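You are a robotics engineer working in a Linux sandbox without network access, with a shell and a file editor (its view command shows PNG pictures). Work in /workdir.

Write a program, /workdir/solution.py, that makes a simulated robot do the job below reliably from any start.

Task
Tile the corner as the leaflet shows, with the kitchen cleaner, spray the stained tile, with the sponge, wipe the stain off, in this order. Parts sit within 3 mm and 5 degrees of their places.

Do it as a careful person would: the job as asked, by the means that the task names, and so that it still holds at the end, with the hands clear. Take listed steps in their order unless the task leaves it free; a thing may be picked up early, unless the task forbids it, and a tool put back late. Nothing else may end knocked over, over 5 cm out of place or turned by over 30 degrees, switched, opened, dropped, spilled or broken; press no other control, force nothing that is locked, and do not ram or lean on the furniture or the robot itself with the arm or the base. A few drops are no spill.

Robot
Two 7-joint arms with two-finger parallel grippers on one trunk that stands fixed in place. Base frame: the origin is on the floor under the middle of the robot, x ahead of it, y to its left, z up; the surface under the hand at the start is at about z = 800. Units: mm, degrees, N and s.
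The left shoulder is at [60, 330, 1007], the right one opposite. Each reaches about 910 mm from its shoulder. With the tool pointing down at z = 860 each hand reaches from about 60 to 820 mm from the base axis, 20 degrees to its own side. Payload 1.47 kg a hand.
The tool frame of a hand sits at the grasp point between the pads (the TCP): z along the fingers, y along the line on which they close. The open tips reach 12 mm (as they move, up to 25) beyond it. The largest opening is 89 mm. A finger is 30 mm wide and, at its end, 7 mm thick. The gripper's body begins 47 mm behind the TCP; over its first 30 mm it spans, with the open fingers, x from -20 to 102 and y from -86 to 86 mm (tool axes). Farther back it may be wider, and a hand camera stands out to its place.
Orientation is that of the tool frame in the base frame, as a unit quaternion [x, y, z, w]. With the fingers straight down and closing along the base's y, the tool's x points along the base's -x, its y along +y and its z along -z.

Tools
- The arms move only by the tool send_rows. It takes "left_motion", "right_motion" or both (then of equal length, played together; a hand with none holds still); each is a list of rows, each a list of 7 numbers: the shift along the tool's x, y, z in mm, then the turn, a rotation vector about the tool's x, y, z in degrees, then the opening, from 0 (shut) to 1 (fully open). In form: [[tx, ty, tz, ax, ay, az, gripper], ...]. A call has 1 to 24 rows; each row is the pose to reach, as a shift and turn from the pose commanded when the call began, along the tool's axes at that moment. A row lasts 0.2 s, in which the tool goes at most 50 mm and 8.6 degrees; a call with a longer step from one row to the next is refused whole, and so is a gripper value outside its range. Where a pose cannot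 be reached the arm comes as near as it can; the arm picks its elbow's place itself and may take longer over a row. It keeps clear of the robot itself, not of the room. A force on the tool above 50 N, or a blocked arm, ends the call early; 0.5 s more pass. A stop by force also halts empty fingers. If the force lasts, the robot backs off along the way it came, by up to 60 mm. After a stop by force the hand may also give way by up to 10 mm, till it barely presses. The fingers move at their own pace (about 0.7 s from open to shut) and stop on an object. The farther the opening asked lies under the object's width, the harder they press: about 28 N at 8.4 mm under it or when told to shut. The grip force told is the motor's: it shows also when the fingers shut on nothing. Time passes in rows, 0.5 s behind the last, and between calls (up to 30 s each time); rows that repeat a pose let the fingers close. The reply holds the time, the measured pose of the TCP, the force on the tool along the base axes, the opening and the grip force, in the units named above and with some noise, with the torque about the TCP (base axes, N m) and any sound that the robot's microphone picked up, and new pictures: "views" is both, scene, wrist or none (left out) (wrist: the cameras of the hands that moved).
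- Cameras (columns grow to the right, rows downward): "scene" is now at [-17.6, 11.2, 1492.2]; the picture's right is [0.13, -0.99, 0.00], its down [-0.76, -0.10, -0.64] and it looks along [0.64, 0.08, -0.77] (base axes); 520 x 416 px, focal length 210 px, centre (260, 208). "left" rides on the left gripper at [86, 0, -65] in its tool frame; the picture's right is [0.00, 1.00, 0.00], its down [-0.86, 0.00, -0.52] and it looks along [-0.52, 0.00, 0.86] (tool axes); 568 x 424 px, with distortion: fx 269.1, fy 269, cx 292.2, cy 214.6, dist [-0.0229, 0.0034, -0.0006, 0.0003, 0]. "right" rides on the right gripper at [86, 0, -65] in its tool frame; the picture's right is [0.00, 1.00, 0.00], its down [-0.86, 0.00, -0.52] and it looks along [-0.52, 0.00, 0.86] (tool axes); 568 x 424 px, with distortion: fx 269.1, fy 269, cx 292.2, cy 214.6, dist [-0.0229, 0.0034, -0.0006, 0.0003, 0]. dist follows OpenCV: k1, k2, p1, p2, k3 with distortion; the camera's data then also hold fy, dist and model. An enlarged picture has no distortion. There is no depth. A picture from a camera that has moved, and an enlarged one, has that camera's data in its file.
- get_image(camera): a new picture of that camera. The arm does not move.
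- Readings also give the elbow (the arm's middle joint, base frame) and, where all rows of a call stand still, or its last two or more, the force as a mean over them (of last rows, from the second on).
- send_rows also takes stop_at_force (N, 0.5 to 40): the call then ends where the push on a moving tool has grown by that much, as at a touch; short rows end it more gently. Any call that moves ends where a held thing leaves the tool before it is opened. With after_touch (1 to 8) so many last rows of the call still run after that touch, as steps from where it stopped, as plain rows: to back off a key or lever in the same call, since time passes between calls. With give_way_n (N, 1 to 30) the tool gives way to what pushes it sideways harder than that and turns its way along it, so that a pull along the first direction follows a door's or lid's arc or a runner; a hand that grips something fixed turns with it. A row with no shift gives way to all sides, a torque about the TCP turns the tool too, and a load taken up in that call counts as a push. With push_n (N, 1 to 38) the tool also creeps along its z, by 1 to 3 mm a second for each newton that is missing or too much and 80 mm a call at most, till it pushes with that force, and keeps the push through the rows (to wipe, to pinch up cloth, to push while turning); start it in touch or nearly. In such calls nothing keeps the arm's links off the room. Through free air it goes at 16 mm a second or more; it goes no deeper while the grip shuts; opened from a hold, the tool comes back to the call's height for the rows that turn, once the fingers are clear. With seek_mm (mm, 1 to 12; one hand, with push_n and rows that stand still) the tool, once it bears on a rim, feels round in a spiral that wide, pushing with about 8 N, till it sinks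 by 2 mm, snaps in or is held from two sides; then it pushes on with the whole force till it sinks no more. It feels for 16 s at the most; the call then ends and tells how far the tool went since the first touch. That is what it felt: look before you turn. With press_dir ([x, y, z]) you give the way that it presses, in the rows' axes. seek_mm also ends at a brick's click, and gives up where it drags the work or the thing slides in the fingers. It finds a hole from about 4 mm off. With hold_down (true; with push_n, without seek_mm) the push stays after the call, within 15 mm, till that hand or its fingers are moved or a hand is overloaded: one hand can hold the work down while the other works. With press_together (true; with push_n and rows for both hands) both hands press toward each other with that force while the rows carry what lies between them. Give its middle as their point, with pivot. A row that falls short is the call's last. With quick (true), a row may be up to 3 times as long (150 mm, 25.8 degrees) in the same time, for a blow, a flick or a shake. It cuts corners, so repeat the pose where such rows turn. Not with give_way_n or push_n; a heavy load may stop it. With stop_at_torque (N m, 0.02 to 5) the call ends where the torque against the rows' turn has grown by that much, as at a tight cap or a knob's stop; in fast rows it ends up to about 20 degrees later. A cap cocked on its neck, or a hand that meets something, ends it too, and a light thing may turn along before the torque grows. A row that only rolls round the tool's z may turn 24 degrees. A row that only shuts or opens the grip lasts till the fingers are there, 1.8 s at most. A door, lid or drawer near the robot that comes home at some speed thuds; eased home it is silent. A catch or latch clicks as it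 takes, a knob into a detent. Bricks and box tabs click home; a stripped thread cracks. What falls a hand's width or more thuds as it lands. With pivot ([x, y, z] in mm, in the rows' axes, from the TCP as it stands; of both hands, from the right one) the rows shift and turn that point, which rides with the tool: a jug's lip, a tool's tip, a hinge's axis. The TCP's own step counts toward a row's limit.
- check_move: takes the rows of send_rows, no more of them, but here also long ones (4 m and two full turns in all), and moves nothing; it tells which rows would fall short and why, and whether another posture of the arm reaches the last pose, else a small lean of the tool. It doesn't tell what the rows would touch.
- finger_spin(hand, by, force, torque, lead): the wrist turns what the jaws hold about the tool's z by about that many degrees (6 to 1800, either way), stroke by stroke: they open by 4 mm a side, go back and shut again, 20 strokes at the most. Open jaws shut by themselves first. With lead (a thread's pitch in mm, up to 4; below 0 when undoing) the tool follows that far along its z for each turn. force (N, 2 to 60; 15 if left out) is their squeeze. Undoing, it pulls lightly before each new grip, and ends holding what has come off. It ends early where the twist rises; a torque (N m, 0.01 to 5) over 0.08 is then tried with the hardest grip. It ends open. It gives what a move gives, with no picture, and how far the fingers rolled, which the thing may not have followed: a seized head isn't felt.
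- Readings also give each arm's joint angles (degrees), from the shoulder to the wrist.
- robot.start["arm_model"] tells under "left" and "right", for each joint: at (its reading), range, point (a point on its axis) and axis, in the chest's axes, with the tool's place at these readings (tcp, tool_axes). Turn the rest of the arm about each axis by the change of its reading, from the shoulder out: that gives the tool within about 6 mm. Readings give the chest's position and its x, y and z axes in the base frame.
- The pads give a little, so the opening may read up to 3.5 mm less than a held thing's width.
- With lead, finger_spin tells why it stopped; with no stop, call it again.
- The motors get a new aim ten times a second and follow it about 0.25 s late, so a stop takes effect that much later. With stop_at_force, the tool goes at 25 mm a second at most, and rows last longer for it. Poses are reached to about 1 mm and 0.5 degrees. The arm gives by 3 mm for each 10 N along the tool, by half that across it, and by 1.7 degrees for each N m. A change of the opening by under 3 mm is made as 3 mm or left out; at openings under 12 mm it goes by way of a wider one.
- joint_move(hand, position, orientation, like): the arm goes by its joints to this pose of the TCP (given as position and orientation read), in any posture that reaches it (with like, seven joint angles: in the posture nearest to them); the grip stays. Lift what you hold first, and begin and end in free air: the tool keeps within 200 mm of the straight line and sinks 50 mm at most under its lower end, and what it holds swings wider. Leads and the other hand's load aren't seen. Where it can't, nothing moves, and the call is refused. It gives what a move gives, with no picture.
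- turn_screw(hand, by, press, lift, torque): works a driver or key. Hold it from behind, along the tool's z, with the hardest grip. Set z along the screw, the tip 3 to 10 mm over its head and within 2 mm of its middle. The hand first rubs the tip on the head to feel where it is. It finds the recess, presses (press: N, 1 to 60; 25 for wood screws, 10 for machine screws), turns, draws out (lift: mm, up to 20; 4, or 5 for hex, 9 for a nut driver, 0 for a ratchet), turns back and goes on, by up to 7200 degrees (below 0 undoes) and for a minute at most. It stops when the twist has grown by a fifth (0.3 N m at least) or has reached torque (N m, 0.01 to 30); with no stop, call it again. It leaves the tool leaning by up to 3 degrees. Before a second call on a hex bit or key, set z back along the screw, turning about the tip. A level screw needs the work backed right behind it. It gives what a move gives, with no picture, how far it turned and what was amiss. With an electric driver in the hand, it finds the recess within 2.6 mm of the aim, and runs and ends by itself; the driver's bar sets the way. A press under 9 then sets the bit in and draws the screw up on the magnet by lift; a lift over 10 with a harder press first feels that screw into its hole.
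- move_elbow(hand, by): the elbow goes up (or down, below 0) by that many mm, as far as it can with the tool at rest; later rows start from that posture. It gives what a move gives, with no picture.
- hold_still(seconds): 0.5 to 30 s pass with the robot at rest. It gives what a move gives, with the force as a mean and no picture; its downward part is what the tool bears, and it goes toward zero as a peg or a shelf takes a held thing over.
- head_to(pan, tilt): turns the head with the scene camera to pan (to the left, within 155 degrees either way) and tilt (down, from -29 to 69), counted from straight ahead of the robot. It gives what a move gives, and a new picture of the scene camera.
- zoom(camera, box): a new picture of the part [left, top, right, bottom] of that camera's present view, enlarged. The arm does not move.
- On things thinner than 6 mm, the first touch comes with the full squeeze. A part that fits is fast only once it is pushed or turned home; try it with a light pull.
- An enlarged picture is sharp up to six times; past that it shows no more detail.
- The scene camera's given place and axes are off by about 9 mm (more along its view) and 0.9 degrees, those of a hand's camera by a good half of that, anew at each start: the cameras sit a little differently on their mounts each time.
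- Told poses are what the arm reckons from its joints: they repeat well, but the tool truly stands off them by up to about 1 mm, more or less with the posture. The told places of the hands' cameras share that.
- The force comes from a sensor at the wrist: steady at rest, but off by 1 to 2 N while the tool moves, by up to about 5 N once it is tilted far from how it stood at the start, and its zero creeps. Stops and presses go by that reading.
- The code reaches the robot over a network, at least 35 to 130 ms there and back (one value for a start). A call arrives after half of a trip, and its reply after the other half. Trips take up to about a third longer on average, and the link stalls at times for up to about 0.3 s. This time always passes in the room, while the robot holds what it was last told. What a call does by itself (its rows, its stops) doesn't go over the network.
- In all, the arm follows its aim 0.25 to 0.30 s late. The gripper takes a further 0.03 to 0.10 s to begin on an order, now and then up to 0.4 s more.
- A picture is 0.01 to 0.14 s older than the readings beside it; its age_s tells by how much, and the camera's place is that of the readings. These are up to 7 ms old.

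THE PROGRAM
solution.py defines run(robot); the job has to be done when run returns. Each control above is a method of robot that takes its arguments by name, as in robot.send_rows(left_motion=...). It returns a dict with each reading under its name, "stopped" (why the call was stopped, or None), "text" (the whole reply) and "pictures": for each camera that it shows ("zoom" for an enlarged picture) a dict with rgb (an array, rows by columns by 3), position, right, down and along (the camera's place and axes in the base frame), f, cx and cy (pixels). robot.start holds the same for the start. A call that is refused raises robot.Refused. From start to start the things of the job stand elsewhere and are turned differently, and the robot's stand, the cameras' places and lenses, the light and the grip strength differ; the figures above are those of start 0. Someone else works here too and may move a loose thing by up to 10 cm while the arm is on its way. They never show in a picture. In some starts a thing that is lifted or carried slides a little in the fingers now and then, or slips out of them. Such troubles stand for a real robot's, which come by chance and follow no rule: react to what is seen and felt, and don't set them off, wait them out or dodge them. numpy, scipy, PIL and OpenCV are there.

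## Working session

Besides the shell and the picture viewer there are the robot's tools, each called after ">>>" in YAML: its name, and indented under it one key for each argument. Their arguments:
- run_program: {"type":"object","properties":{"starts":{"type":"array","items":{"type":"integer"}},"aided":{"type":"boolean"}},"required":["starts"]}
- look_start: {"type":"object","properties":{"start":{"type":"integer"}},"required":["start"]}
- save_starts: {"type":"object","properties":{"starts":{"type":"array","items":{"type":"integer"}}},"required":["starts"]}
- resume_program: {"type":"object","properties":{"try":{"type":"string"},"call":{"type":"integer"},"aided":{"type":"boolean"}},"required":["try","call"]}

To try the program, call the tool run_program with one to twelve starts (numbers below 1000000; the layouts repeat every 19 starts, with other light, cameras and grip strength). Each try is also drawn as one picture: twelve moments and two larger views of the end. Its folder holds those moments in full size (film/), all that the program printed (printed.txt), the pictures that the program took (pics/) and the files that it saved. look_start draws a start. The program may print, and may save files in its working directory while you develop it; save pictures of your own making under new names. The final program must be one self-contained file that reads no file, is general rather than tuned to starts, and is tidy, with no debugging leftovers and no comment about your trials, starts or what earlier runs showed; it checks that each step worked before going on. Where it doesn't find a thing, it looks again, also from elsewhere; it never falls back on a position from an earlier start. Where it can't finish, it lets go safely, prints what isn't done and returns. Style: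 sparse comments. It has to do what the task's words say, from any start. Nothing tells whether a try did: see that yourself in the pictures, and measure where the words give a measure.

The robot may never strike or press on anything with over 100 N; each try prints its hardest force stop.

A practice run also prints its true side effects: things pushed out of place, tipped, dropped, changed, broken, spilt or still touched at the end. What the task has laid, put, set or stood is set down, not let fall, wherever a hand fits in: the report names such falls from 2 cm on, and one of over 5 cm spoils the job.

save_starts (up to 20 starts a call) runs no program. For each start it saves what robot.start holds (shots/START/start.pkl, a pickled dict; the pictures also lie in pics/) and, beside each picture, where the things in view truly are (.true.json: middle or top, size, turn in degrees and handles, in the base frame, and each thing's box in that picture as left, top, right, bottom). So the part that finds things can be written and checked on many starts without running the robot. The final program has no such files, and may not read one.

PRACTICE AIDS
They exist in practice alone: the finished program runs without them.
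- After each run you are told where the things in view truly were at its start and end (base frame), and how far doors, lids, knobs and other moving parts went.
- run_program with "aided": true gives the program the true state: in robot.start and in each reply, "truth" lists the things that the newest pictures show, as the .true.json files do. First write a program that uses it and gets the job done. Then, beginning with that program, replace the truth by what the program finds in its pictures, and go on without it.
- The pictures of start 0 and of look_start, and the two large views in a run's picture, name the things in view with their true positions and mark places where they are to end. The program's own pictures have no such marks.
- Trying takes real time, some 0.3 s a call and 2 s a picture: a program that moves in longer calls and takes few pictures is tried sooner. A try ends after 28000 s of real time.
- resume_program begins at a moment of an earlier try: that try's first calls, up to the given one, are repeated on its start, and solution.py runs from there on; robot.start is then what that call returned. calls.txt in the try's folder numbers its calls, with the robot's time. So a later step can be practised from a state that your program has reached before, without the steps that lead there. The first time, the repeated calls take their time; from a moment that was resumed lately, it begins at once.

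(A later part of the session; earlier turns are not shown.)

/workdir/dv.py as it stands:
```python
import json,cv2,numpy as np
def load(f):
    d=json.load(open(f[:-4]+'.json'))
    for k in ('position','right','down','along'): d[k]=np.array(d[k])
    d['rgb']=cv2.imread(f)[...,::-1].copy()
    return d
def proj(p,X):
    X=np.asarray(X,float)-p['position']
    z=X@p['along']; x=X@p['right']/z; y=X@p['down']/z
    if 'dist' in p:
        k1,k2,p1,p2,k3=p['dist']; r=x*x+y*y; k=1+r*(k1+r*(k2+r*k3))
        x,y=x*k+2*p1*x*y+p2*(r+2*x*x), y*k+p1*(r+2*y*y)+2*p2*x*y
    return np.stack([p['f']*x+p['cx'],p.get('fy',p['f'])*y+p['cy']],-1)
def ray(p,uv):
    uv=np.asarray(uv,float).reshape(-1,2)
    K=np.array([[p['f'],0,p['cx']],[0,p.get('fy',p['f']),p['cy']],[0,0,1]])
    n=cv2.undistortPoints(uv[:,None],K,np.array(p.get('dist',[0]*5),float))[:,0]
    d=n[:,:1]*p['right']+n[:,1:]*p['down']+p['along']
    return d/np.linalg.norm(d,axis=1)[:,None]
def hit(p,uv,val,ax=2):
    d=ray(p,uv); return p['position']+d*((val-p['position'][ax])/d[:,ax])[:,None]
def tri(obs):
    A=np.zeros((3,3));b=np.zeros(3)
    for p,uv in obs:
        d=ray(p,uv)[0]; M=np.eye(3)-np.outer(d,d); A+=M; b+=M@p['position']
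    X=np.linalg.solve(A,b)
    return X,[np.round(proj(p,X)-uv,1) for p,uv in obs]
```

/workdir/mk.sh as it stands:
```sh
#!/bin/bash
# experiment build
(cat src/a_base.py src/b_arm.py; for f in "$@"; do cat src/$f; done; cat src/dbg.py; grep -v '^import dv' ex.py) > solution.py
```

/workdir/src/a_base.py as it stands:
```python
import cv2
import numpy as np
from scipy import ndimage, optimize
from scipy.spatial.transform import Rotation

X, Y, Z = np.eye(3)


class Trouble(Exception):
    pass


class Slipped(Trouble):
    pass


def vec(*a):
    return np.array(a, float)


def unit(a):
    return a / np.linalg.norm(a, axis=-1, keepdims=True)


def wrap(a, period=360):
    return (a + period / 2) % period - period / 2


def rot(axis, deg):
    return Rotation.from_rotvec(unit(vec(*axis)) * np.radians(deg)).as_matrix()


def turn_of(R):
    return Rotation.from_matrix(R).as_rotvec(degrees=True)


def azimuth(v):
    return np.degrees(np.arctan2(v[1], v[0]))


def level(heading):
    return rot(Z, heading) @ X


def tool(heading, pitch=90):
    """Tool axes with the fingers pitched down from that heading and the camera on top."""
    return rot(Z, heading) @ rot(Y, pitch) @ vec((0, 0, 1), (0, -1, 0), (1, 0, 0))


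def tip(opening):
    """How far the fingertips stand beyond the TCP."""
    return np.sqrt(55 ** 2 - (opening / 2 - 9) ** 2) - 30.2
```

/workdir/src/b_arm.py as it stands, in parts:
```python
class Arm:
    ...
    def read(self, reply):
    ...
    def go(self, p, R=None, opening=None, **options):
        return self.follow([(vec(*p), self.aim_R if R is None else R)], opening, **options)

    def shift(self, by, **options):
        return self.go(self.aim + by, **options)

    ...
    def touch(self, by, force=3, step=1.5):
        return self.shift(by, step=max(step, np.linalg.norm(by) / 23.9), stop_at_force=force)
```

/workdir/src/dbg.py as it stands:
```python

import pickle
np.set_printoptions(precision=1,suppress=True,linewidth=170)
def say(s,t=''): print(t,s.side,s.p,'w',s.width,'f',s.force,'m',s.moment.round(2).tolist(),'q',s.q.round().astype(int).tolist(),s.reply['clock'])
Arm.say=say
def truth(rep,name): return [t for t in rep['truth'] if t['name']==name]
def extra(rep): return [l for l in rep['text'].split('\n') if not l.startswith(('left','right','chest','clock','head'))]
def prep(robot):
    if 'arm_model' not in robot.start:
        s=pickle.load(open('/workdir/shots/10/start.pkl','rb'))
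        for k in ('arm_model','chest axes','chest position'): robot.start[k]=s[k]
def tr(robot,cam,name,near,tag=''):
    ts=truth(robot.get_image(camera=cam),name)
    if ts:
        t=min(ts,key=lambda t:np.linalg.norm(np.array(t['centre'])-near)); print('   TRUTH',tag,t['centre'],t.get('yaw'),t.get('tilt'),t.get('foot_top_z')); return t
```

View /workdir/v/a.png

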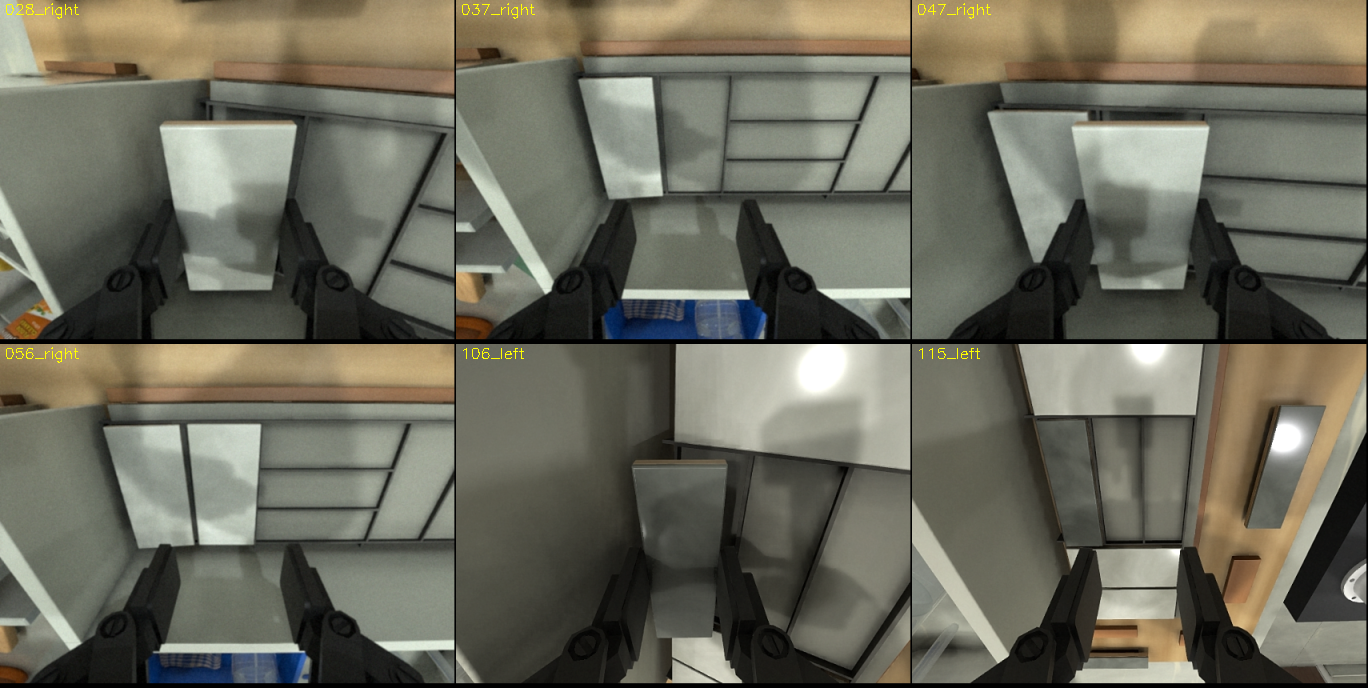

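```bash
cd /workdir && cat geo.py && cat geo2.py
```

```text
from dv import *
import glob,sys
from scipy.spatial.transform import Rotation as Rot
from scipy.optimize import least_squares
from scipy.ndimage import map_coordinates, gaussian_filter
np.set_printoptions(precision=2,suppress=True,linewidth=150)
def fix(p,c):
    R=np.column_stack([p['right'],p['down'],p['along']]); R2=R@Rot.from_rotvec(np.radians(c[3:6])).as_matrix()
    q=dict(p); q['position']=p['position']+R@c[:3]; q['right'],q['down'],q['along']=R2.T
    return q
names='x0 y0 P t h zf wx wy wt wz'.split()
g0=np.array([406.,15.5,116,2,5,831,469.5,-169.5,12,936])
def boxes(g):
    x0,y0,P,t,h,zf,wx,wy,wt,wz=g; B=[]
    for k in (-1.5,-1,-.5,.5,1,1.5): B.append([x0-P/2,x0+P/2,y0+k*P-t/2,y0+k*P+t/2,zf,zf+h])
    for k in (-.5,.5): B.append([x0+k*P-t/2,x0+k*P+t/2,y0-1.5*P,y0+1.5*P,zf,zf+h])
    for k in (-1/6,1/6): B.append([x0+k*P-t/2,x0+k*P+t/2,y0-.5*P,y0+.5*P,zf,zf+h])
    B.append([wx,wx+wt,wy-wt,201.5,816,wz]); B.append([330.5,wx,wy-wt,wy,816,wz])
    return np.array(B)
def samples(B,eye):
    S=[]
    for i,b in enumerate(B):
        ax=0 if b[1]-b[0]<b[3]-b[2] else 1
        for side in (0,1):
            if i==0 and side==0 or i==7 and side==1: continue
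            vis=(eye[ax]-b[2*ax+side])*(2*side-1)>0
            n=int((b[3-2*ax]-b[2-2*ax])/5)
            for t in np.linspace(.04,.96,n): S.append((i,ax,side,0 if vis and i<10 else 1,t))
    return np.array(S)
def pts(B,S):
    i,ax,side,top=S[:,:4].T.astype(int); t=S[:,4]; X=np.zeros((len(S),3)); r=np.arange(len(S))
    X[r,ax]=B[i,2*ax+side]; X[r,1-ax]=B[i,2-2*ax]*(1-t)+B[i,3-2*ax]*t; X[:,2]=B[i,4+top]
    D=np.zeros_like(X); D[r,1-ax]=1; N=np.zeros_like(X); N[r,ax]=2*side-1
    return X,D,N
def hidden(B,X,eye):
    d=eye-X; o=X+d/np.linalg.norm(d,axis=1)[:,None]*0.3
    lo=(B[None,:,0::2]-o[:,None])/d[:,None]; hi=(B[None,:,1::2]-o[:,None])/d[:,None]
    a=np.minimum(lo,hi).max(2); b=np.maximum(lo,hi).min(2)
    return ((a<b)&(b>0)&(a<1))
def measure(p,B,mm):
    S=samples(B,p['position']); X,D,N=pts(B,S)
    H=hidden(B,X+N*.2,p['position']).any(1)|hidden(B,X+N*.2+D*3,p['position']).any(1)|hidden(B,X+N*.2-D*3,p['position']).any(1)
    u=proj(p,X); d=proj(p,X+D)-u; sc=p['f']/((X-p['position'])@p['along']); d/=np.linalg.norm(d,axis=1)[:,None]; n=d[:,::-1]*[1,-1]
    n*=np.sign(((proj(p,X+N)-u)*n).sum(1))[:,None]
    h,w=p['rgb'].shape[:2]; ok=~H&(u>8).all(1)&(u<[w-8,h-8]).all(1)&(sc>0)
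    if 'dist' in p: ok&=(u[:,1]<260)
    S,u,n,d,sc=S[ok],u[ok],n[ok],d[ok],sc[ok]
    if not len(S): return S,u,n,sc
    ts=np.linspace(-1,1,41); off=ts[None]*np.maximum(mm*sc,2)[:,None]
    def val(o): return np.mean([map_coordinates(p['g'],(u[:,None]+o[...,None]*n[:,None]+k*d[:,None]).transpose(2,0,1)[::-1],order=1,mode='nearest') for k in (-2,0,2)],0)
    G=(val(off+.7)-val(off-.7))*np.where(S[:,0]<10,1,-1)[:,None]
    k=G.argmax(1).clip(1,39); r=np.arange(len(S)); a,b,c=G[r,k-1],G[r,k],G[r,k+1]
    o=off[r,k]+np.clip(.5*(a-c)/(a-2*b+c-1e-6),-1,1)*(off[:,1]-off[:,0])
    ok=(b>6)&(b>=a)&(b>=c)
    return S[ok],(u+o[:,None]*n)[ok],n[ok],sc[ok]
if __name__=='__main__':
    P=[load(f) for f in sorted(glob.glob('runs/005_start10/pics/*.png'))[3:]]
    for p in P: p['g']=gaussian_filter(p['rgb'].astype(float).mean(2),.7)
    c=np.zeros(6); g=g0.copy()
    for mm,free in ((9,2),(7,2),(5,2),(3,6),(2,10),(1.5,10),(1.2,10)):
        M=[measure(fix(p,c),boxes(g),mm) for p in P]
        def res(v):
            gg=g.copy(); gg[:free]=v[6:]; B=boxes(gg)
            return np.concatenate([((proj(fix(p,v[:6]),pts(B,S)[0])-u)*n).sum(1)/sc for p,(S,u,n,sc) in zip(P,M) if len(S)])
        s=least_squares(res,np.r_[c,g[:free]],loss='soft_l1',f_scale=.4); c=s.x[:6]; g[:free]=s.x[6:]
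        print(mm,c,dict(zip(names,g.round(2).tolist())),len(s.fun),np.median(abs(s.fun)))
    # per-picture shifts
    M=[measure(fix(p,c),boxes(g),2) for p in P]
    for p,(S,u,n,sc) in zip(P,M):
        if len(S)<30: continue
        s=least_squares(lambda v:((proj(fix(p,c),pts(boxes(g),S)[0]+v)-u)*n).sum(1)/sc,np.zeros(3),loss='soft_l1',f_scale=.3)
        print(p['position'],round(p['f']),s.x,len(S),np.median(abs(s.fun)).round(2))
    np.save('c10.npy',c)
from geo import *
P=[load(f) for f in sorted(glob.glob('runs/005_start10/pics/*.png'))[3:]]
for p in P: p['g']=gaussian_filter(p['rgb'].astype(float).mean(2),.7)
c=np.load('c10.npy'); g=np.array([400.2,15.7,116,2,4,835,469.4,-169,12,936])
du=np.zeros(2)
def f2(p,c,du):
    q=fix(p,c); q['cx']+=du[0]; q['cy']+=du[1]; return q
for use in ('all','zoom'):
  Q=P if use=='all' else [p for p in P if 'dist' not in p]
  for mm in (2,1.5,1.2):
    M=[measure(f2(p,c,du),boxes(g),mm) for p in Q]
    def res(v):
        B=boxes(v[8:])
        return np.concatenate([((proj(f2(p,v[:6],v[6:8]),pts(B,S)[0])-u)*n).sum(1)/sc for p,(S,u,n,sc) in zip(Q,M) if len(S)]+[(v[6:8]-du)*(100 if use=='zoom' else 0)])
    s=least_squares(res,np.r_[c,du,g],loss='soft_l1',f_scale=.3); c=s.x[:6]; du=s.x[6:8]; g=s.x[8:]
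    print(mm,c,du,dict(zip(names,g.round(2).tolist())),len(s.fun),np.median(abs(s.fun)))
ims=[]
for k in (1,4,22,7):
    p=f2(P[k],c,du); S,u,n,sc=measure(p,boxes(g),1.5); im=cv2.resize(p['rgb'][...,::-1],None,fx=1.5,fy=1.5)[:630,:850].copy(); im=np.clip(im*1.5,0,255).astype('uint8')
    for a in proj(p,pts(boxes(g),S)[0]): cv2.circle(im,tuple(((a+.5)*1.5-.5).round().astype(int)),1,(0,0,255),-1)
    for a in u: cv2.circle(im,tuple(((a+.5)*1.5-.5).round().astype(int)),0,(0,255,0),-1)
    ims.append(im)
cv2.imwrite('v/a.png',np.vstack([np.hstack(ims[:2]),np.hstack(ims[2:])]))
```

```bash
cd /workdir && cat > ex.py <<'E'
EYE=vec(86,0,-65); GAZE=vec(-.515,0,.857)
def over(target,R,d): return target-R@(EYE+GAZE*d),R
LOG=[]
def snap(A,tag):
    rep=A.robot.get_image(camera=A.side); A.read(rep)
    LOG.append(dict(tag=tag,side=A.side,pic=rep['pictures'][A.side],p=A.p,R=A.R,width=A.width,truth=rep.get('truth'),q=A.q))
def run(robot):
  try:
    R=Arm(robot,'right'); L=Arm(robot,'left')
    park={R:(vec(300,-430,1200),tool(90)),L:(vec(300,480,1200),tool(-90))}
    T=robot.start['truth']; P=vec(*truth(robot.start,'corner panel')[0]['centre']); O=vec(P[0]-5.8,P[1]+5.7,835)
    L.go([320,260,1130],tool(-180,72)); snap(L,'survey'); R.go([320,-190,1130],tool(180,72)); snap(R,'survey')
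    R.go(*park[R])
    for A in (L,R):
        s=A.sign
        for h,pit,d,dy in ((180,90,300,40),(180,72,230,70),(135,100,240,0),(90,90,230,-10),(90,65,230,60),(20,60,235,40)):
            try: A.go(*over(O+Y*dy*s,tool(-s*h,pit),d)); snap(A,'calib')
            except Trouble as e: print(e,h,pit)
        A.go([*(O+Y*87*s)[:2],1000],tool(-s*160),0); A.go(O+Y*87*s+Z*(tip(0)+10),tool(-s*180)); A.touch(-Z*16,3,.7); print(A.side,'floor',A.p[2]-tip(A.width),A.force,A.width); LOG.append(dict(tag='floor',side=A.side,z=A.p[2]-tip(A.width)+.3*A.force[2]))
        A.shift(Z*130)
        for src,h in ((((-148,145),90),((-121,275),180),((26,255),180),((26,325),180)) if s>0 else (((-148,-2),90),((-148,-149),90),((-148,-296),90))):
            A.go([*(P+vec(*src,0))[:2],1000],tool(-s*h),70); A.go([*A.aim[:2],930]); snap(A,'tile'); A.shift(Z*70)
        if s<0:
            A.go(P+vec(-40,-296,140),tool(180),89); snap(A,'rack')
            A.go(P+vec(-110,-296,110),tool(180),89); snap(A,'rack')
            for x in (-71,25): A.go(P+vec(x,-296,110),tool(90),60); snap(A,'skirt')
        A.go([*A.p[:2],1100]); A.go(*park[A])
    R.go([520,-220,1220],tool(0,22),89); snap(R,'far'); R.say('far')
    R.go([540,-380,1220],tool(0,25)); snap(R,'far'); R.say('far')
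    t=[t for l in LOG if l['tag']=='far' for t in l['truth'] if t['name']=='kitchen cleaner'][0]; c=vec(*t['centre'][:2],1030)
    a=azimuth(c-R.points[0])
    for dh in (0,-35): R.go(*over(c,tool(a+dh,25),270)); snap(R,'bottle'); R.say('bottle')
    sp=[t for l in LOG if l['tag']=='far' for t in l['truth'] if t['name']=='sponge'][0]
    R.go([500,-280,1200],tool(0,60)); R.go(*over(vec(*sp['centre']),tool(0,65),330)); snap(R,'sponge')
  finally:
    pickle.dump(LOG,open('log.pkl','wb'))
E
./mk.sh
```

```text
(no output)
```

>>> run_program:
  starts: [10,16,0,32]
  aided: true

```text
start 10: the program crashed; ended at 2 s after 2 calls; force stops 0; side effects: none; picture: runs/026_start10/film.png
truly, at the start (base frame, mm): white floor tile middle [285.0, 285.0, 824.0], turned 0.0 degrees; white floor tile middle [258.0, 155.0, 824.0], turned -90.0 degrees; white floor tile middle [258.0, -139.0, 824.0], turned -90.0 degrees; white floor tile middle [258.0, -286.0, 824.0], turned -90.0 degrees; grey floor tile middle [432.0, 265.0, 824.0], turned 0.0 degrees; grey floor tile middle [432.0, 335.0, 824.0], turned 0.0 degrees; grey floor tile middle [258.0, 8.0, 824.0], turned -90.0 degrees; skirting tile middle [479.0, -286.0, 863.0], turned -90.0 degrees; stained tile middle [335.0, -286.0, 863.0], turned -90.0 degrees; skirting tile middle [383.0, -286.0, 863.0], turned -90.0 degrees; skirting tile middle [431.0, -286.0, 863.0], turned -90.0 degrees; kitchen cleaner middle [841.0, -432.0, 935.0], turned 151.0 degrees; sponge middle [655.0, -316.0, 816.0]; corner panel middle [406.0, 10.0, 873.0], turned -90.0 degrees; tiling board middle [355.0, -10.0, 816.0], turned -90.0 degrees; blue nozzle middle [728.0, 23.0, 1068.0], turned to 0.0 degrees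 (shut 0.0, open 90.0)
truly, at the end (base frame, mm): white floor tile middle [285.0, 285.0, 824.0], turned 0.0 degrees; white floor tile middle [258.0, 155.0, 824.0], turned -90.0 degrees; white floor tile middle [258.0, -139.0, 824.0], turned -90.0 degrees; white floor tile middle [258.0, -286.0, 824.0], turned -90.0 degrees; grey floor tile middle [432.0, 265.0, 824.0], turned 0.0 degrees; grey floor tile middle [432.0, 335.0, 824.0], turned 0.0 degrees; grey floor tile middle [258.0, 8.0, 824.0], turned -90.0 degrees; skirting tile middle [479.0, -286.0, 863.0], turned -90.0 degrees; stained tile middle [335.0, -286.0, 863.0], turned -90.0 degrees; skirting tile middle [383.0, -286.0, 863.0], turned -90.0 degrees; skirting tile middle [431.0, -286.0, 863.0], turned -90.0 degrees; kitchen cleaner middle [841.0, -432.0, 935.0], turned 151.0 degrees; sponge middle [655.0, -316.0, 816.0]; corner panel middle [406.0, 10.0, 873.0], turned -90.0 degrees; tiling board middle [355.0, -10.0, 816.0], turned -90.0 degrees; tiling leaflet middle [414.0, -627.0, 933.0], turned -111.0 degrees
truly, parts that move: blue nozzle turns from 0 (shut) to 90 (open) degrees: 0 at the start, 0 to 0 on the way, 0 at the end
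Traceback (most recent call last):
  File "solution.py", line 182, in run
    L.go([320,260,1130],tool(-180,72)); snap(L,'survey'); R.go([320,-190,1130],tool(180,72)); snap(R,'survey')
                                        ~~~~^^^^^^^^^^^^
  File "solution.py", line 175, in snap
    rep=A.robot.get_image(camera=A.side); A.read(rep)
                                          ~~~~~~^^^^^
  File "solution.py", line 72, in read
    self.p = vec(*reply[self.side + '_position'])
                  ~~~~~^^^^^^^^^^^^^^^^^^^^^^^^^
KeyError: 'left_position'

start 16: the program crashed; ended at 1 s after 2 calls; force stops 0; side effects: none; picture: runs/026_start16/film.png
truly, at the start (base frame, mm): white floor tile middle [385.0, 385.0, 824.0], turned 0.0 degrees; white floor tile middle [358.0, 255.0, 824.0], turned -90.0 degrees; white floor tile middle [358.0, -39.0, 824.0], turned -90.0 degrees; white floor tile middle [358.0, -186.0, 824.0], turned -90.0 degrees; grey floor tile middle [532.0, 365.0, 824.0], turned 0.0 degrees; grey floor tile middle [532.0, 435.0, 824.0], turned 0.0 degrees; grey floor tile middle [358.0, 108.0, 824.0], turned -90.0 degrees; skirting tile middle [579.0, -186.0, 863.0], turned -90.0 degrees; stained tile middle [435.0, -186.0, 863.0], turned -90.0 degrees; skirting tile middle [483.0, -186.0, 863.0], turned -90.0 degrees; skirting tile middle [531.0, -186.0, 863.0], turned -90.0 degrees; kitchen cleaner middle [858.0, -205.0, 935.0], turned 120.0 degrees; sponge middle [687.0, -197.0, 816.0]; corner panel middle [506.0, 110.0, 873.0], turned -90.0 degrees; tiling board middle [455.0, 90.0, 816.0], turned -90.0 degrees; blue trigger middle [828.0, 124.0, 1032.0], turned to -0.0 degrees (shut 0.0, open 30.0)
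truly, at the end (base frame, mm): white floor tile middle [385.0, 385.0, 824.0], turned 0.0 degrees; white floor tile middle [358.0, 255.0, 824.0], turned -90.0 degrees; white floor tile middle [358.0, -39.0, 824.0], turned -90.0 degrees; white floor tile middle [358.0, -186.0, 824.0], turned -90.0 degrees; grey floor tile middle [532.0, 365.0, 824.0], turned 0.0 degrees; grey floor tile middle [532.0, 435.0, 824.0], turned 0.0 degrees; grey floor tile middle [358.0, 108.0, 824.0], turned -90.0 degrees; skirting tile middle [579.0, -186.0, 863.0], turned -90.0 degrees; stained tile middle [435.0, -186.0, 863.0], turned -90.0 degrees; skirting tile middle [483.0, -186.0, 863.0], turned -90.0 degrees; skirting tile middle [531.0, -186.0, 863.0], turned -90.0 degrees; kitchen cleaner middle [858.0, -205.0, 935.0], turned 120.0 degrees; sponge middle [687.0, -197.0, 816.0]; corner panel middle [506.0, 110.0, 873.0], turned -90.0 degrees; tiling board middle [455.0, 90.0, 816.0], turned -90.0 degrees
truly, parts that move: blue trigger turns from 0 (shut) to 30 (open) degrees: -0 at the start, -0 to -0 on the way, -0 at the end
Traceback (most recent call last):
  File "solution.py", line 182, in run
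    L.go([320,260,1130],tool(-180,72)); snap(L,'survey'); R.go([320,-190,1130],tool(180,72)); snap(R,'survey')
                                        ~~~~^^^^^^^^^^^^
  File "solution.py", line 175, in snap
    rep=A.robot.get_image(camera=A.side); A.read(rep)
                                          ~~~~~~^^^^^
  File "solution.py", line 72, in read
    self.p = vec(*reply[self.side + '_position'])
                  ~~~~~^^^^^^^^^^^^^^^^^^^^^^^^^
KeyError: 'left_position'

start 0: the program crashed; ended at 2 s after 2 calls; force stops 0; side effects: none; picture: runs/026_start0/film.png
truly, at the start (base frame, mm): white floor tile middle [285.0, 435.0, 824.0], turned 0.0 degrees; white floor tile middle [258.0, 305.0, 824.0], turned -90.0 degrees; white floor tile middle [258.0, 11.0, 824.0], turned -90.0 degrees; white floor tile middle [258.0, -136.0, 824.0], turned -90.0 degrees; grey floor tile middle [432.0, 415.0, 824.0], turned 0.0 degrees; grey floor tile middle [432.0, 485.0, 824.0], turned 0.0 degrees; grey floor tile middle [258.0, 158.0, 824.0], turned -90.0 degrees; skirting tile middle [479.0, -136.0, 863.0], turned -90.0 degrees; stained tile middle [335.0, -136.0, 863.0], turned -90.0 degrees; skirting tile middle [383.0, -136.0, 863.0], turned -90.0 degrees; skirting tile middle [431.0, -136.0, 863.0], turned -90.0 degrees; kitchen cleaner middle [779.0, -246.0, 935.0], turned -78.0 degrees; sponge middle [586.0, -158.0, 816.0]; corner panel middle [406.0, 160.0, 873.0], turned -90.0 degrees; tiling board middle [355.0, 140.0, 816.0], turned -90.0 degrees; spray head middle [721.0, 122.0, 945.0], turned -97.0 degrees
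truly, at the end (base frame, mm): white floor tile middle [285.0, 435.0, 824.0], turned 0.0 degrees; white floor tile middle [258.0, 305.0, 824.0], turned -90.0 degrees; white floor tile middle [258.0, 11.0, 824.0], turned -90.0 degrees; white floor tile middle [258.0, -136.0, 824.0], turned -90.0 degrees; grey floor tile middle [432.0, 415.0, 824.0], turned 0.0 degrees; grey floor tile middle [432.0, 485.0, 824.0], turned 0.0 degrees; grey floor tile middle [258.0, 158.0, 824.0], turned -90.0 degrees; skirting tile middle [479.0, -136.0, 863.0], turned -90.0 degrees; stained tile middle [335.0, -136.0, 863.0], turned -90.0 degrees; skirting tile middle [383.0, -136.0, 863.0], turned -90.0 degrees; skirting tile middle [431.0, -136.0, 863.0], turned -90.0 degrees; kitchen cleaner middle [779.0, -246.0, 935.0], turned -78.0 degrees; sponge middle [586.0, -158.0, 816.0]; corner panel middle [406.0, 160.0, 873.0], turned -90.0 degrees; tiling board middle [355.0, 140.0, 816.0], turned -90.0 degrees; tiling leaflet middle [419.0, -475.0, 933.0], turned -110.0 degrees
Traceback (most recent call last):
  File "solution.py", line 182, in run
    L.go([320,260,1130],tool(-180,72)); snap(L,'survey'); R.go([320,-190,1130],tool(180,72)); snap(R,'survey')
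                                        ~~~~^^^^^^^^^^^^
  File "solution.py", line 175, in snap
    rep=A.robot.get_image(camera=A.side); A.read(rep)
                                          ~~~~~~^^^^^
  File "solution.py", line 72, in read
    self.p = vec(*reply[self.side + '_position'])
                  ~~~~~^^^^^^^^^^^^^^^^^^^^^^^^^
KeyError: 'left_position'

start 32: the program crashed; ended at 2 s after 2 calls; force stops 0; side effects: none; picture: runs/026_start32/film.png
truly, at the start (base frame, mm): white floor tile middle [285.0, 235.0, 824.0], turned 0.0 degrees; white floor tile middle [258.0, 105.0, 824.0], turned -90.0 degrees; white floor tile middle [258.0, -189.0, 824.0], turned -90.0 degrees; white floor tile middle [258.0, -336.0, 824.0], turned -90.0 degrees; grey floor tile middle [432.0, 215.0, 824.0], turned 0.0 degrees; grey floor tile middle [432.0, 285.0, 824.0], turned 0.0 degrees; grey floor tile middle [258.0, -42.0, 824.0], turned -90.0 degrees; skirting tile middle [479.0, -336.0, 863.0], turned -90.0 degrees; stained tile middle [335.0, -336.0, 863.0], turned -90.0 degrees; skirting tile middle [383.0, -336.0, 863.0], turned -90.0 degrees; skirting tile middle [431.0, -336.0, 863.0], turned -90.0 degrees; kitchen cleaner middle [768.0, -386.0, 935.0], turned -79.0 degrees; sponge middle [623.0, -355.0, 816.0]; tiling leaflet middle [419.0, -675.0, 933.0], turned -110.0 degrees; corner panel middle [406.0, -40.0, 873.0], turned -90.0 degrees; nail brush middle [650.0, -490.0, 817.0], turned -20.0 degrees
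truly, at the end (base frame, mm): white floor tile middle [285.0, 235.0, 824.0], turned 0.0 degrees; white floor tile middle [258.0, 105.0, 824.0], turned -90.0 degrees; white floor tile middle [258.0, -189.0, 824.0], turned -90.0 degrees; white floor tile middle [258.0, -336.0, 824.0], turned -90.0 degrees; grey floor tile middle [432.0, 215.0, 824.0], turned 0.0 degrees; grey floor tile middle [432.0, 285.0, 824.0], turned 0.0 degrees; grey floor tile middle [258.0, -42.0, 824.0], turned -90.0 degrees; skirting tile middle [479.0, -336.0, 863.0], turned -90.0 degrees; stained tile middle [335.0, -336.0, 863.0], turned -90.0 degrees; skirting tile middle [383.0, -336.0, 863.0], turned -90.0 degrees; skirting tile middle [431.0, -336.0, 863.0], turned -90.0 degrees; kitchen cleaner middle [768.0, -386.0, 935.0], turned -79.0 degrees; sponge middle [623.0, -355.0, 816.0]; tiling leaflet middle [419.0, -675.0, 933.0], turned -110.0 degrees; nail brush middle [650.0, -490.0, 817.0], turned -20.0 degrees; kitchen cleaner trigger middle [761.0, -350.0, 1025.0], turned to -0.0 degrees (shut 0.0, open 20.0)
truly, parts that move: kitchen cleaner trigger turns from 0 (shut) to 20 (open) degrees: -0 at the start, -0 to -0 on the way, -0 at the end
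Traceback (most recent call last):
  File "solution.py", line 182, in run
    L.go([320,260,1130],tool(-180,72)); snap(L,'survey'); R.go([320,-190,1130],tool(180,72)); snap(R,'survey')
                                        ~~~~^^^^^^^^^^^^
  File "solution.py", line 175, in snap
    rep=A.robot.get_image(camera=A.side); A.read(rep)
                                          ~~~~~~^^^^^
  File "solution.py", line 72, in read
    self.p = vec(*reply[self.side + '_position'])
                  ~~~~~^^^^^^^^^^^^^^^^^^^^^^^^^
KeyError: 'left_position'
```

```bash
cd /workdir && sed -i 's/; A.read(rep)$//' ex.py && ./mk.sh && rm -rf runs/026_*
```

```text
(no output)
```

>>> run_program:
  starts: [16]
  aided: true

```text
start 16: the program crashed; ended at 40 s after 26 calls; force stops 0; side effects: none; picture: runs/027_start16/film.png
truly, at the start (base frame, mm): white floor tile middle [385.0, 385.0, 824.0], turned 0.0 degrees; white floor tile middle [358.0, 255.0, 824.0], turned -90.0 degrees; white floor tile middle [358.0, -39.0, 824.0], turned -90.0 degrees; white floor tile middle [358.0, -186.0, 824.0], turned -90.0 degrees; grey floor tile middle [532.0, 365.0, 824.0], turned 0.0 degrees; grey floor tile middle [532.0, 435.0, 824.0], turned 0.0 degrees; grey floor tile middle [358.0, 108.0, 824.0], turned -90.0 degrees; skirting tile middle [579.0, -186.0, 863.0], turned -90.0 degrees; stained tile middle [435.0, -186.0, 863.0], turned -90.0 degrees; skirting tile middle [483.0, -186.0, 863.0], turned -90.0 degrees; skirting tile middle [531.0, -186.0, 863.0], turned -90.0 degrees; kitchen cleaner middle [858.0, -205.0, 935.0], turned 120.0 degrees; sponge middle [687.0, -197.0, 816.0]; corner panel middle [506.0, 110.0, 873.0], turned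 -90.0 degrees; tiling board middle [455.0, 90.0, 816.0], turned -90.0 degrees; blue trigger middle [828.0, 124.0, 1032.0], turned to -0.0 degrees (shut 0.0, open 30.0)
truly, at the end (base frame, mm): white floor tile middle [385.0, 385.0, 824.0], turned 0.0 degrees; white floor tile middle [358.0, 255.0, 824.0], turned -90.0 degrees; white floor tile middle [358.0, -39.0, 824.0], turned -90.0 degrees; white floor tile middle [358.0, -186.0, 824.0], turned -90.0 degrees; grey floor tile middle [532.0, 365.0, 824.0], turned 0.0 degrees; grey floor tile middle [532.0, 435.0, 824.0], turned 0.0 degrees; grey floor tile middle [358.0, 108.0, 824.0], turned -90.0 degrees; stained tile middle [435.0, -186.0, 863.0], turned -90.0 degrees; skirting tile middle [483.0, -186.0, 863.0], turned -90.0 degrees; skirting tile middle [531.0, -186.0, 863.0], turned -90.0 degrees; kitchen cleaner middle [858.0, -205.0, 935.0], turned 120.0 degrees; corner panel middle [506.0, 110.0, 873.0], turned -90.0 degrees; tiling board middle [455.0, 90.0, 816.0], turned -90.0 degrees; top drawer middle [540.0, 470.0, 686.0], slid to 0.0 (shut 0.0, open 475.0); tiling leaflet middle [519.0, -526.0, 933.0], turned -110.0 degrees; measuring jug middle [775.0, 250.0, 872.0], turned 110.0 degrees
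truly, parts that move: blue trigger turns from 0 (shut) to 30 (open) degrees: -0 at the start, -0 to -0 on the way, -0 at the end; top drawer slides from 0 (shut) to 475 (open) mm: 0 at the start, 0 to 0 on the way, 0 at the end
left floor 835.5413601349978 [-0.4 -0.3  0.6] 0.0
Traceback (most recent call last):
  File "solution.py", line 192, in run
    A.go([*(P+vec(*src,0))[:2],1000],tool(-s*h),70); A.go([*A.aim[:2],930]); snap(A,'tile'); A.shift(Z*70)
    ~~~~^^^^^^^^^^^^^^^^^^^^^^^^^^^^^^^^^^^^^^^^^^^
  File "solution.py", line 145, in go
    return self.follow([(vec(*p), self.aim_R if R is None else R)], opening, **options)
           ~~~~~~~~~~~^^^^^^^^^^^^^^^^^^^^^^^^^^^^^^^^^^^^^^^^^^^^^^^^^^^^^^^^^^^^^^^^^
  File "solution.py", line 141, in follow
    raise Trouble(f'the {self.side} arm fell short of {part[-1][0].round()}')
<run_path>.Trouble: the left arm fell short of [ 385.  385. 1000.]
```

```bash
cd /workdir && python - <<'E'
s=open('src/b_arm.py').read()
s=s.replace("raise Trouble(f'the {self.side} arm fell short of {part[-1][0].round()}')","raise Trouble(f'the {self.side} arm fell short of {part[-1][0].round()} {self.p} {self.q} {self.reply[\"text\"][:0]}')")
open('src/b_arm.py','w').write(s)
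s=open('ex.py').read()
s=s.replace("((-121,275),180),((26,255),180),((26,325),180))","((-121,275),0),((26,255),0),((26,325),0))")
s=s.replace("A.shift(Z*130)","A.say('floor'); A.shift(Z*130)")
s=s.replace("  finally:","""    if P[0]>500:
        R.go([450,-120,1150],tool(90),42); L.go([450,200,1200],tool(-90,15)); snap(L,'hand'); R.go([450,-120,1150],tool(0)); snap(L,'hand')
  finally:""")
open('ex.py','w').write(s)
E
./mk.sh
```

```text
(no output)
```

>>> run_program:
  starts: [16]
  aided: true

```text
start 16: the program ran to its end; ended at 136 s after 93 calls; force stops 0; side effects: none; picture: runs/028_start16/film.png
truly, at the start (base frame, mm): white floor tile middle [385.0, 385.0, 824.0], turned 0.0 degrees; white floor tile middle [358.0, 255.0, 824.0], turned -90.0 degrees; white floor tile middle [358.0, -39.0, 824.0], turned -90.0 degrees; white floor tile middle [358.0, -186.0, 824.0], turned -90.0 degrees; grey floor tile middle [532.0, 365.0, 824.0], turned 0.0 degrees; grey floor tile middle [532.0, 435.0, 824.0], turned 0.0 degrees; grey floor tile middle [358.0, 108.0, 824.0], turned -90.0 degrees; skirting tile middle [579.0, -186.0, 863.0], turned -90.0 degrees; stained tile middle [435.0, -186.0, 863.0], turned -90.0 degrees; skirting tile middle [483.0, -186.0, 863.0], turned -90.0 degrees; skirting tile middle [531.0, -186.0, 863.0], turned -90.0 degrees; kitchen cleaner middle [858.0, -205.0, 935.0], turned 120.0 degrees; sponge middle [687.0, -197.0, 816.0]; corner panel middle [506.0, 110.0, 873.0], turned -90.0 degrees; tiling board middle [455.0, 90.0, 816.0], turned -90.0 degrees; blue trigger middle [828.0, 124.0, 1032.0], turned to -0.0 degrees (shut 0.0, open 30.0)
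truly, at the end (base frame, mm): white floor tile middle [385.0, 385.0, 824.0], turned 0.0 degrees; white floor tile middle [358.0, 255.0, 824.0], turned -90.0 degrees; white floor tile middle [358.0, -39.0, 824.0], turned -90.0 degrees; white floor tile middle [358.0, -186.0, 824.0], turned -90.0 degrees; grey floor tile middle [532.0, 365.0, 824.0], turned 0.0 degrees; grey floor tile middle [532.0, 435.0, 824.0], turned 0.0 degrees; grey floor tile middle [358.0, 108.0, 824.0], turned -90.0 degrees; skirting tile middle [579.0, -186.0, 863.0], turned -90.0 degrees; stained tile middle [435.0, -186.0, 863.0], turned -90.0 degrees; skirting tile middle [483.0, -186.0, 863.0], turned -90.0 degrees; skirting tile middle [531.0, -186.0, 863.0], turned -90.0 degrees; kitchen cleaner middle [858.0, -205.0, 935.0], turned 120.0 degrees; sponge middle [687.0, -197.0, 816.0]; corner panel middle [506.0, 110.0, 873.0], turned -90.0 degrees; tiling board middle [455.0, 90.0, 816.0], turned -90.0 degrees; spray head middle [821.0, 72.0, 945.0], turned -97.0 degrees
truly, parts that move: blue trigger turns from 0 (shut) to 30 (open) degrees: -0 at the start, -0 to -0 on the way, -0 at the end; top drawer slides from 0 (shut) to 475 (open) mm: 0 at the start, 0 to 0 on the way, 0 at the end; kitchen cleaner trigger turns from 0 (shut) to 20 (open) degrees: -0 at the start, -0 to -0 on the way, -0 at the end; soap dispenser pump slides from 0 (shut) to 13 (open) mm: -0 at the start, -0 to -0 on the way, -0 at the end
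left floor 835.5413601349978 [-0.1 -0.4  0.5] 0.0
floor left [500.  202.8 859.6] w 0.0 f [-0.1 -0.4  0.5] m [0.09, 0.0, 0.01] q [130, -16, -112, 128, -20, 47, -149] 30.0
right floor 835.5413601349978 [0.  0.2 0.5] 0.0
floor right [501.1  30.2 859.6] w 0.0 f [0.  0.2 0.5] m [-0.03, 0.0, 0.0] q [54, 26, -18, 101, 10, 54, -147] 80.3
far right [ 517.9 -221.5 1218.6] w 88.7 f [-0.3  0.1 -0.7] m [0.0, -0.09, -0.02] q [-5, -39, 16, 143, -21, 8, 32] 113.2
far right [ 537.4 -380.7 1218.5] w 88.7 f [ 0.3  0.4 -0.5] m [-0.02, -0.04, -0.04] q [13, -37, -19, 141, -17, 9, 6] 114.9
bottle right [ 729.3 -226.3 1147.9] w 88.7 f [-0.2  0.  -0.4] m [0.01, -0.05, -0.01] q [26, 8, -14, 113, 24, -6, -21] 117.2
bottle right [ 741.3 -150.5 1147.5] w 88.7 f [-0.1  0.2 -0.3] m [-0.03, -0.03, -0.03] q [82, 54, -87, 92, 17, 28, 42] 119.9
```

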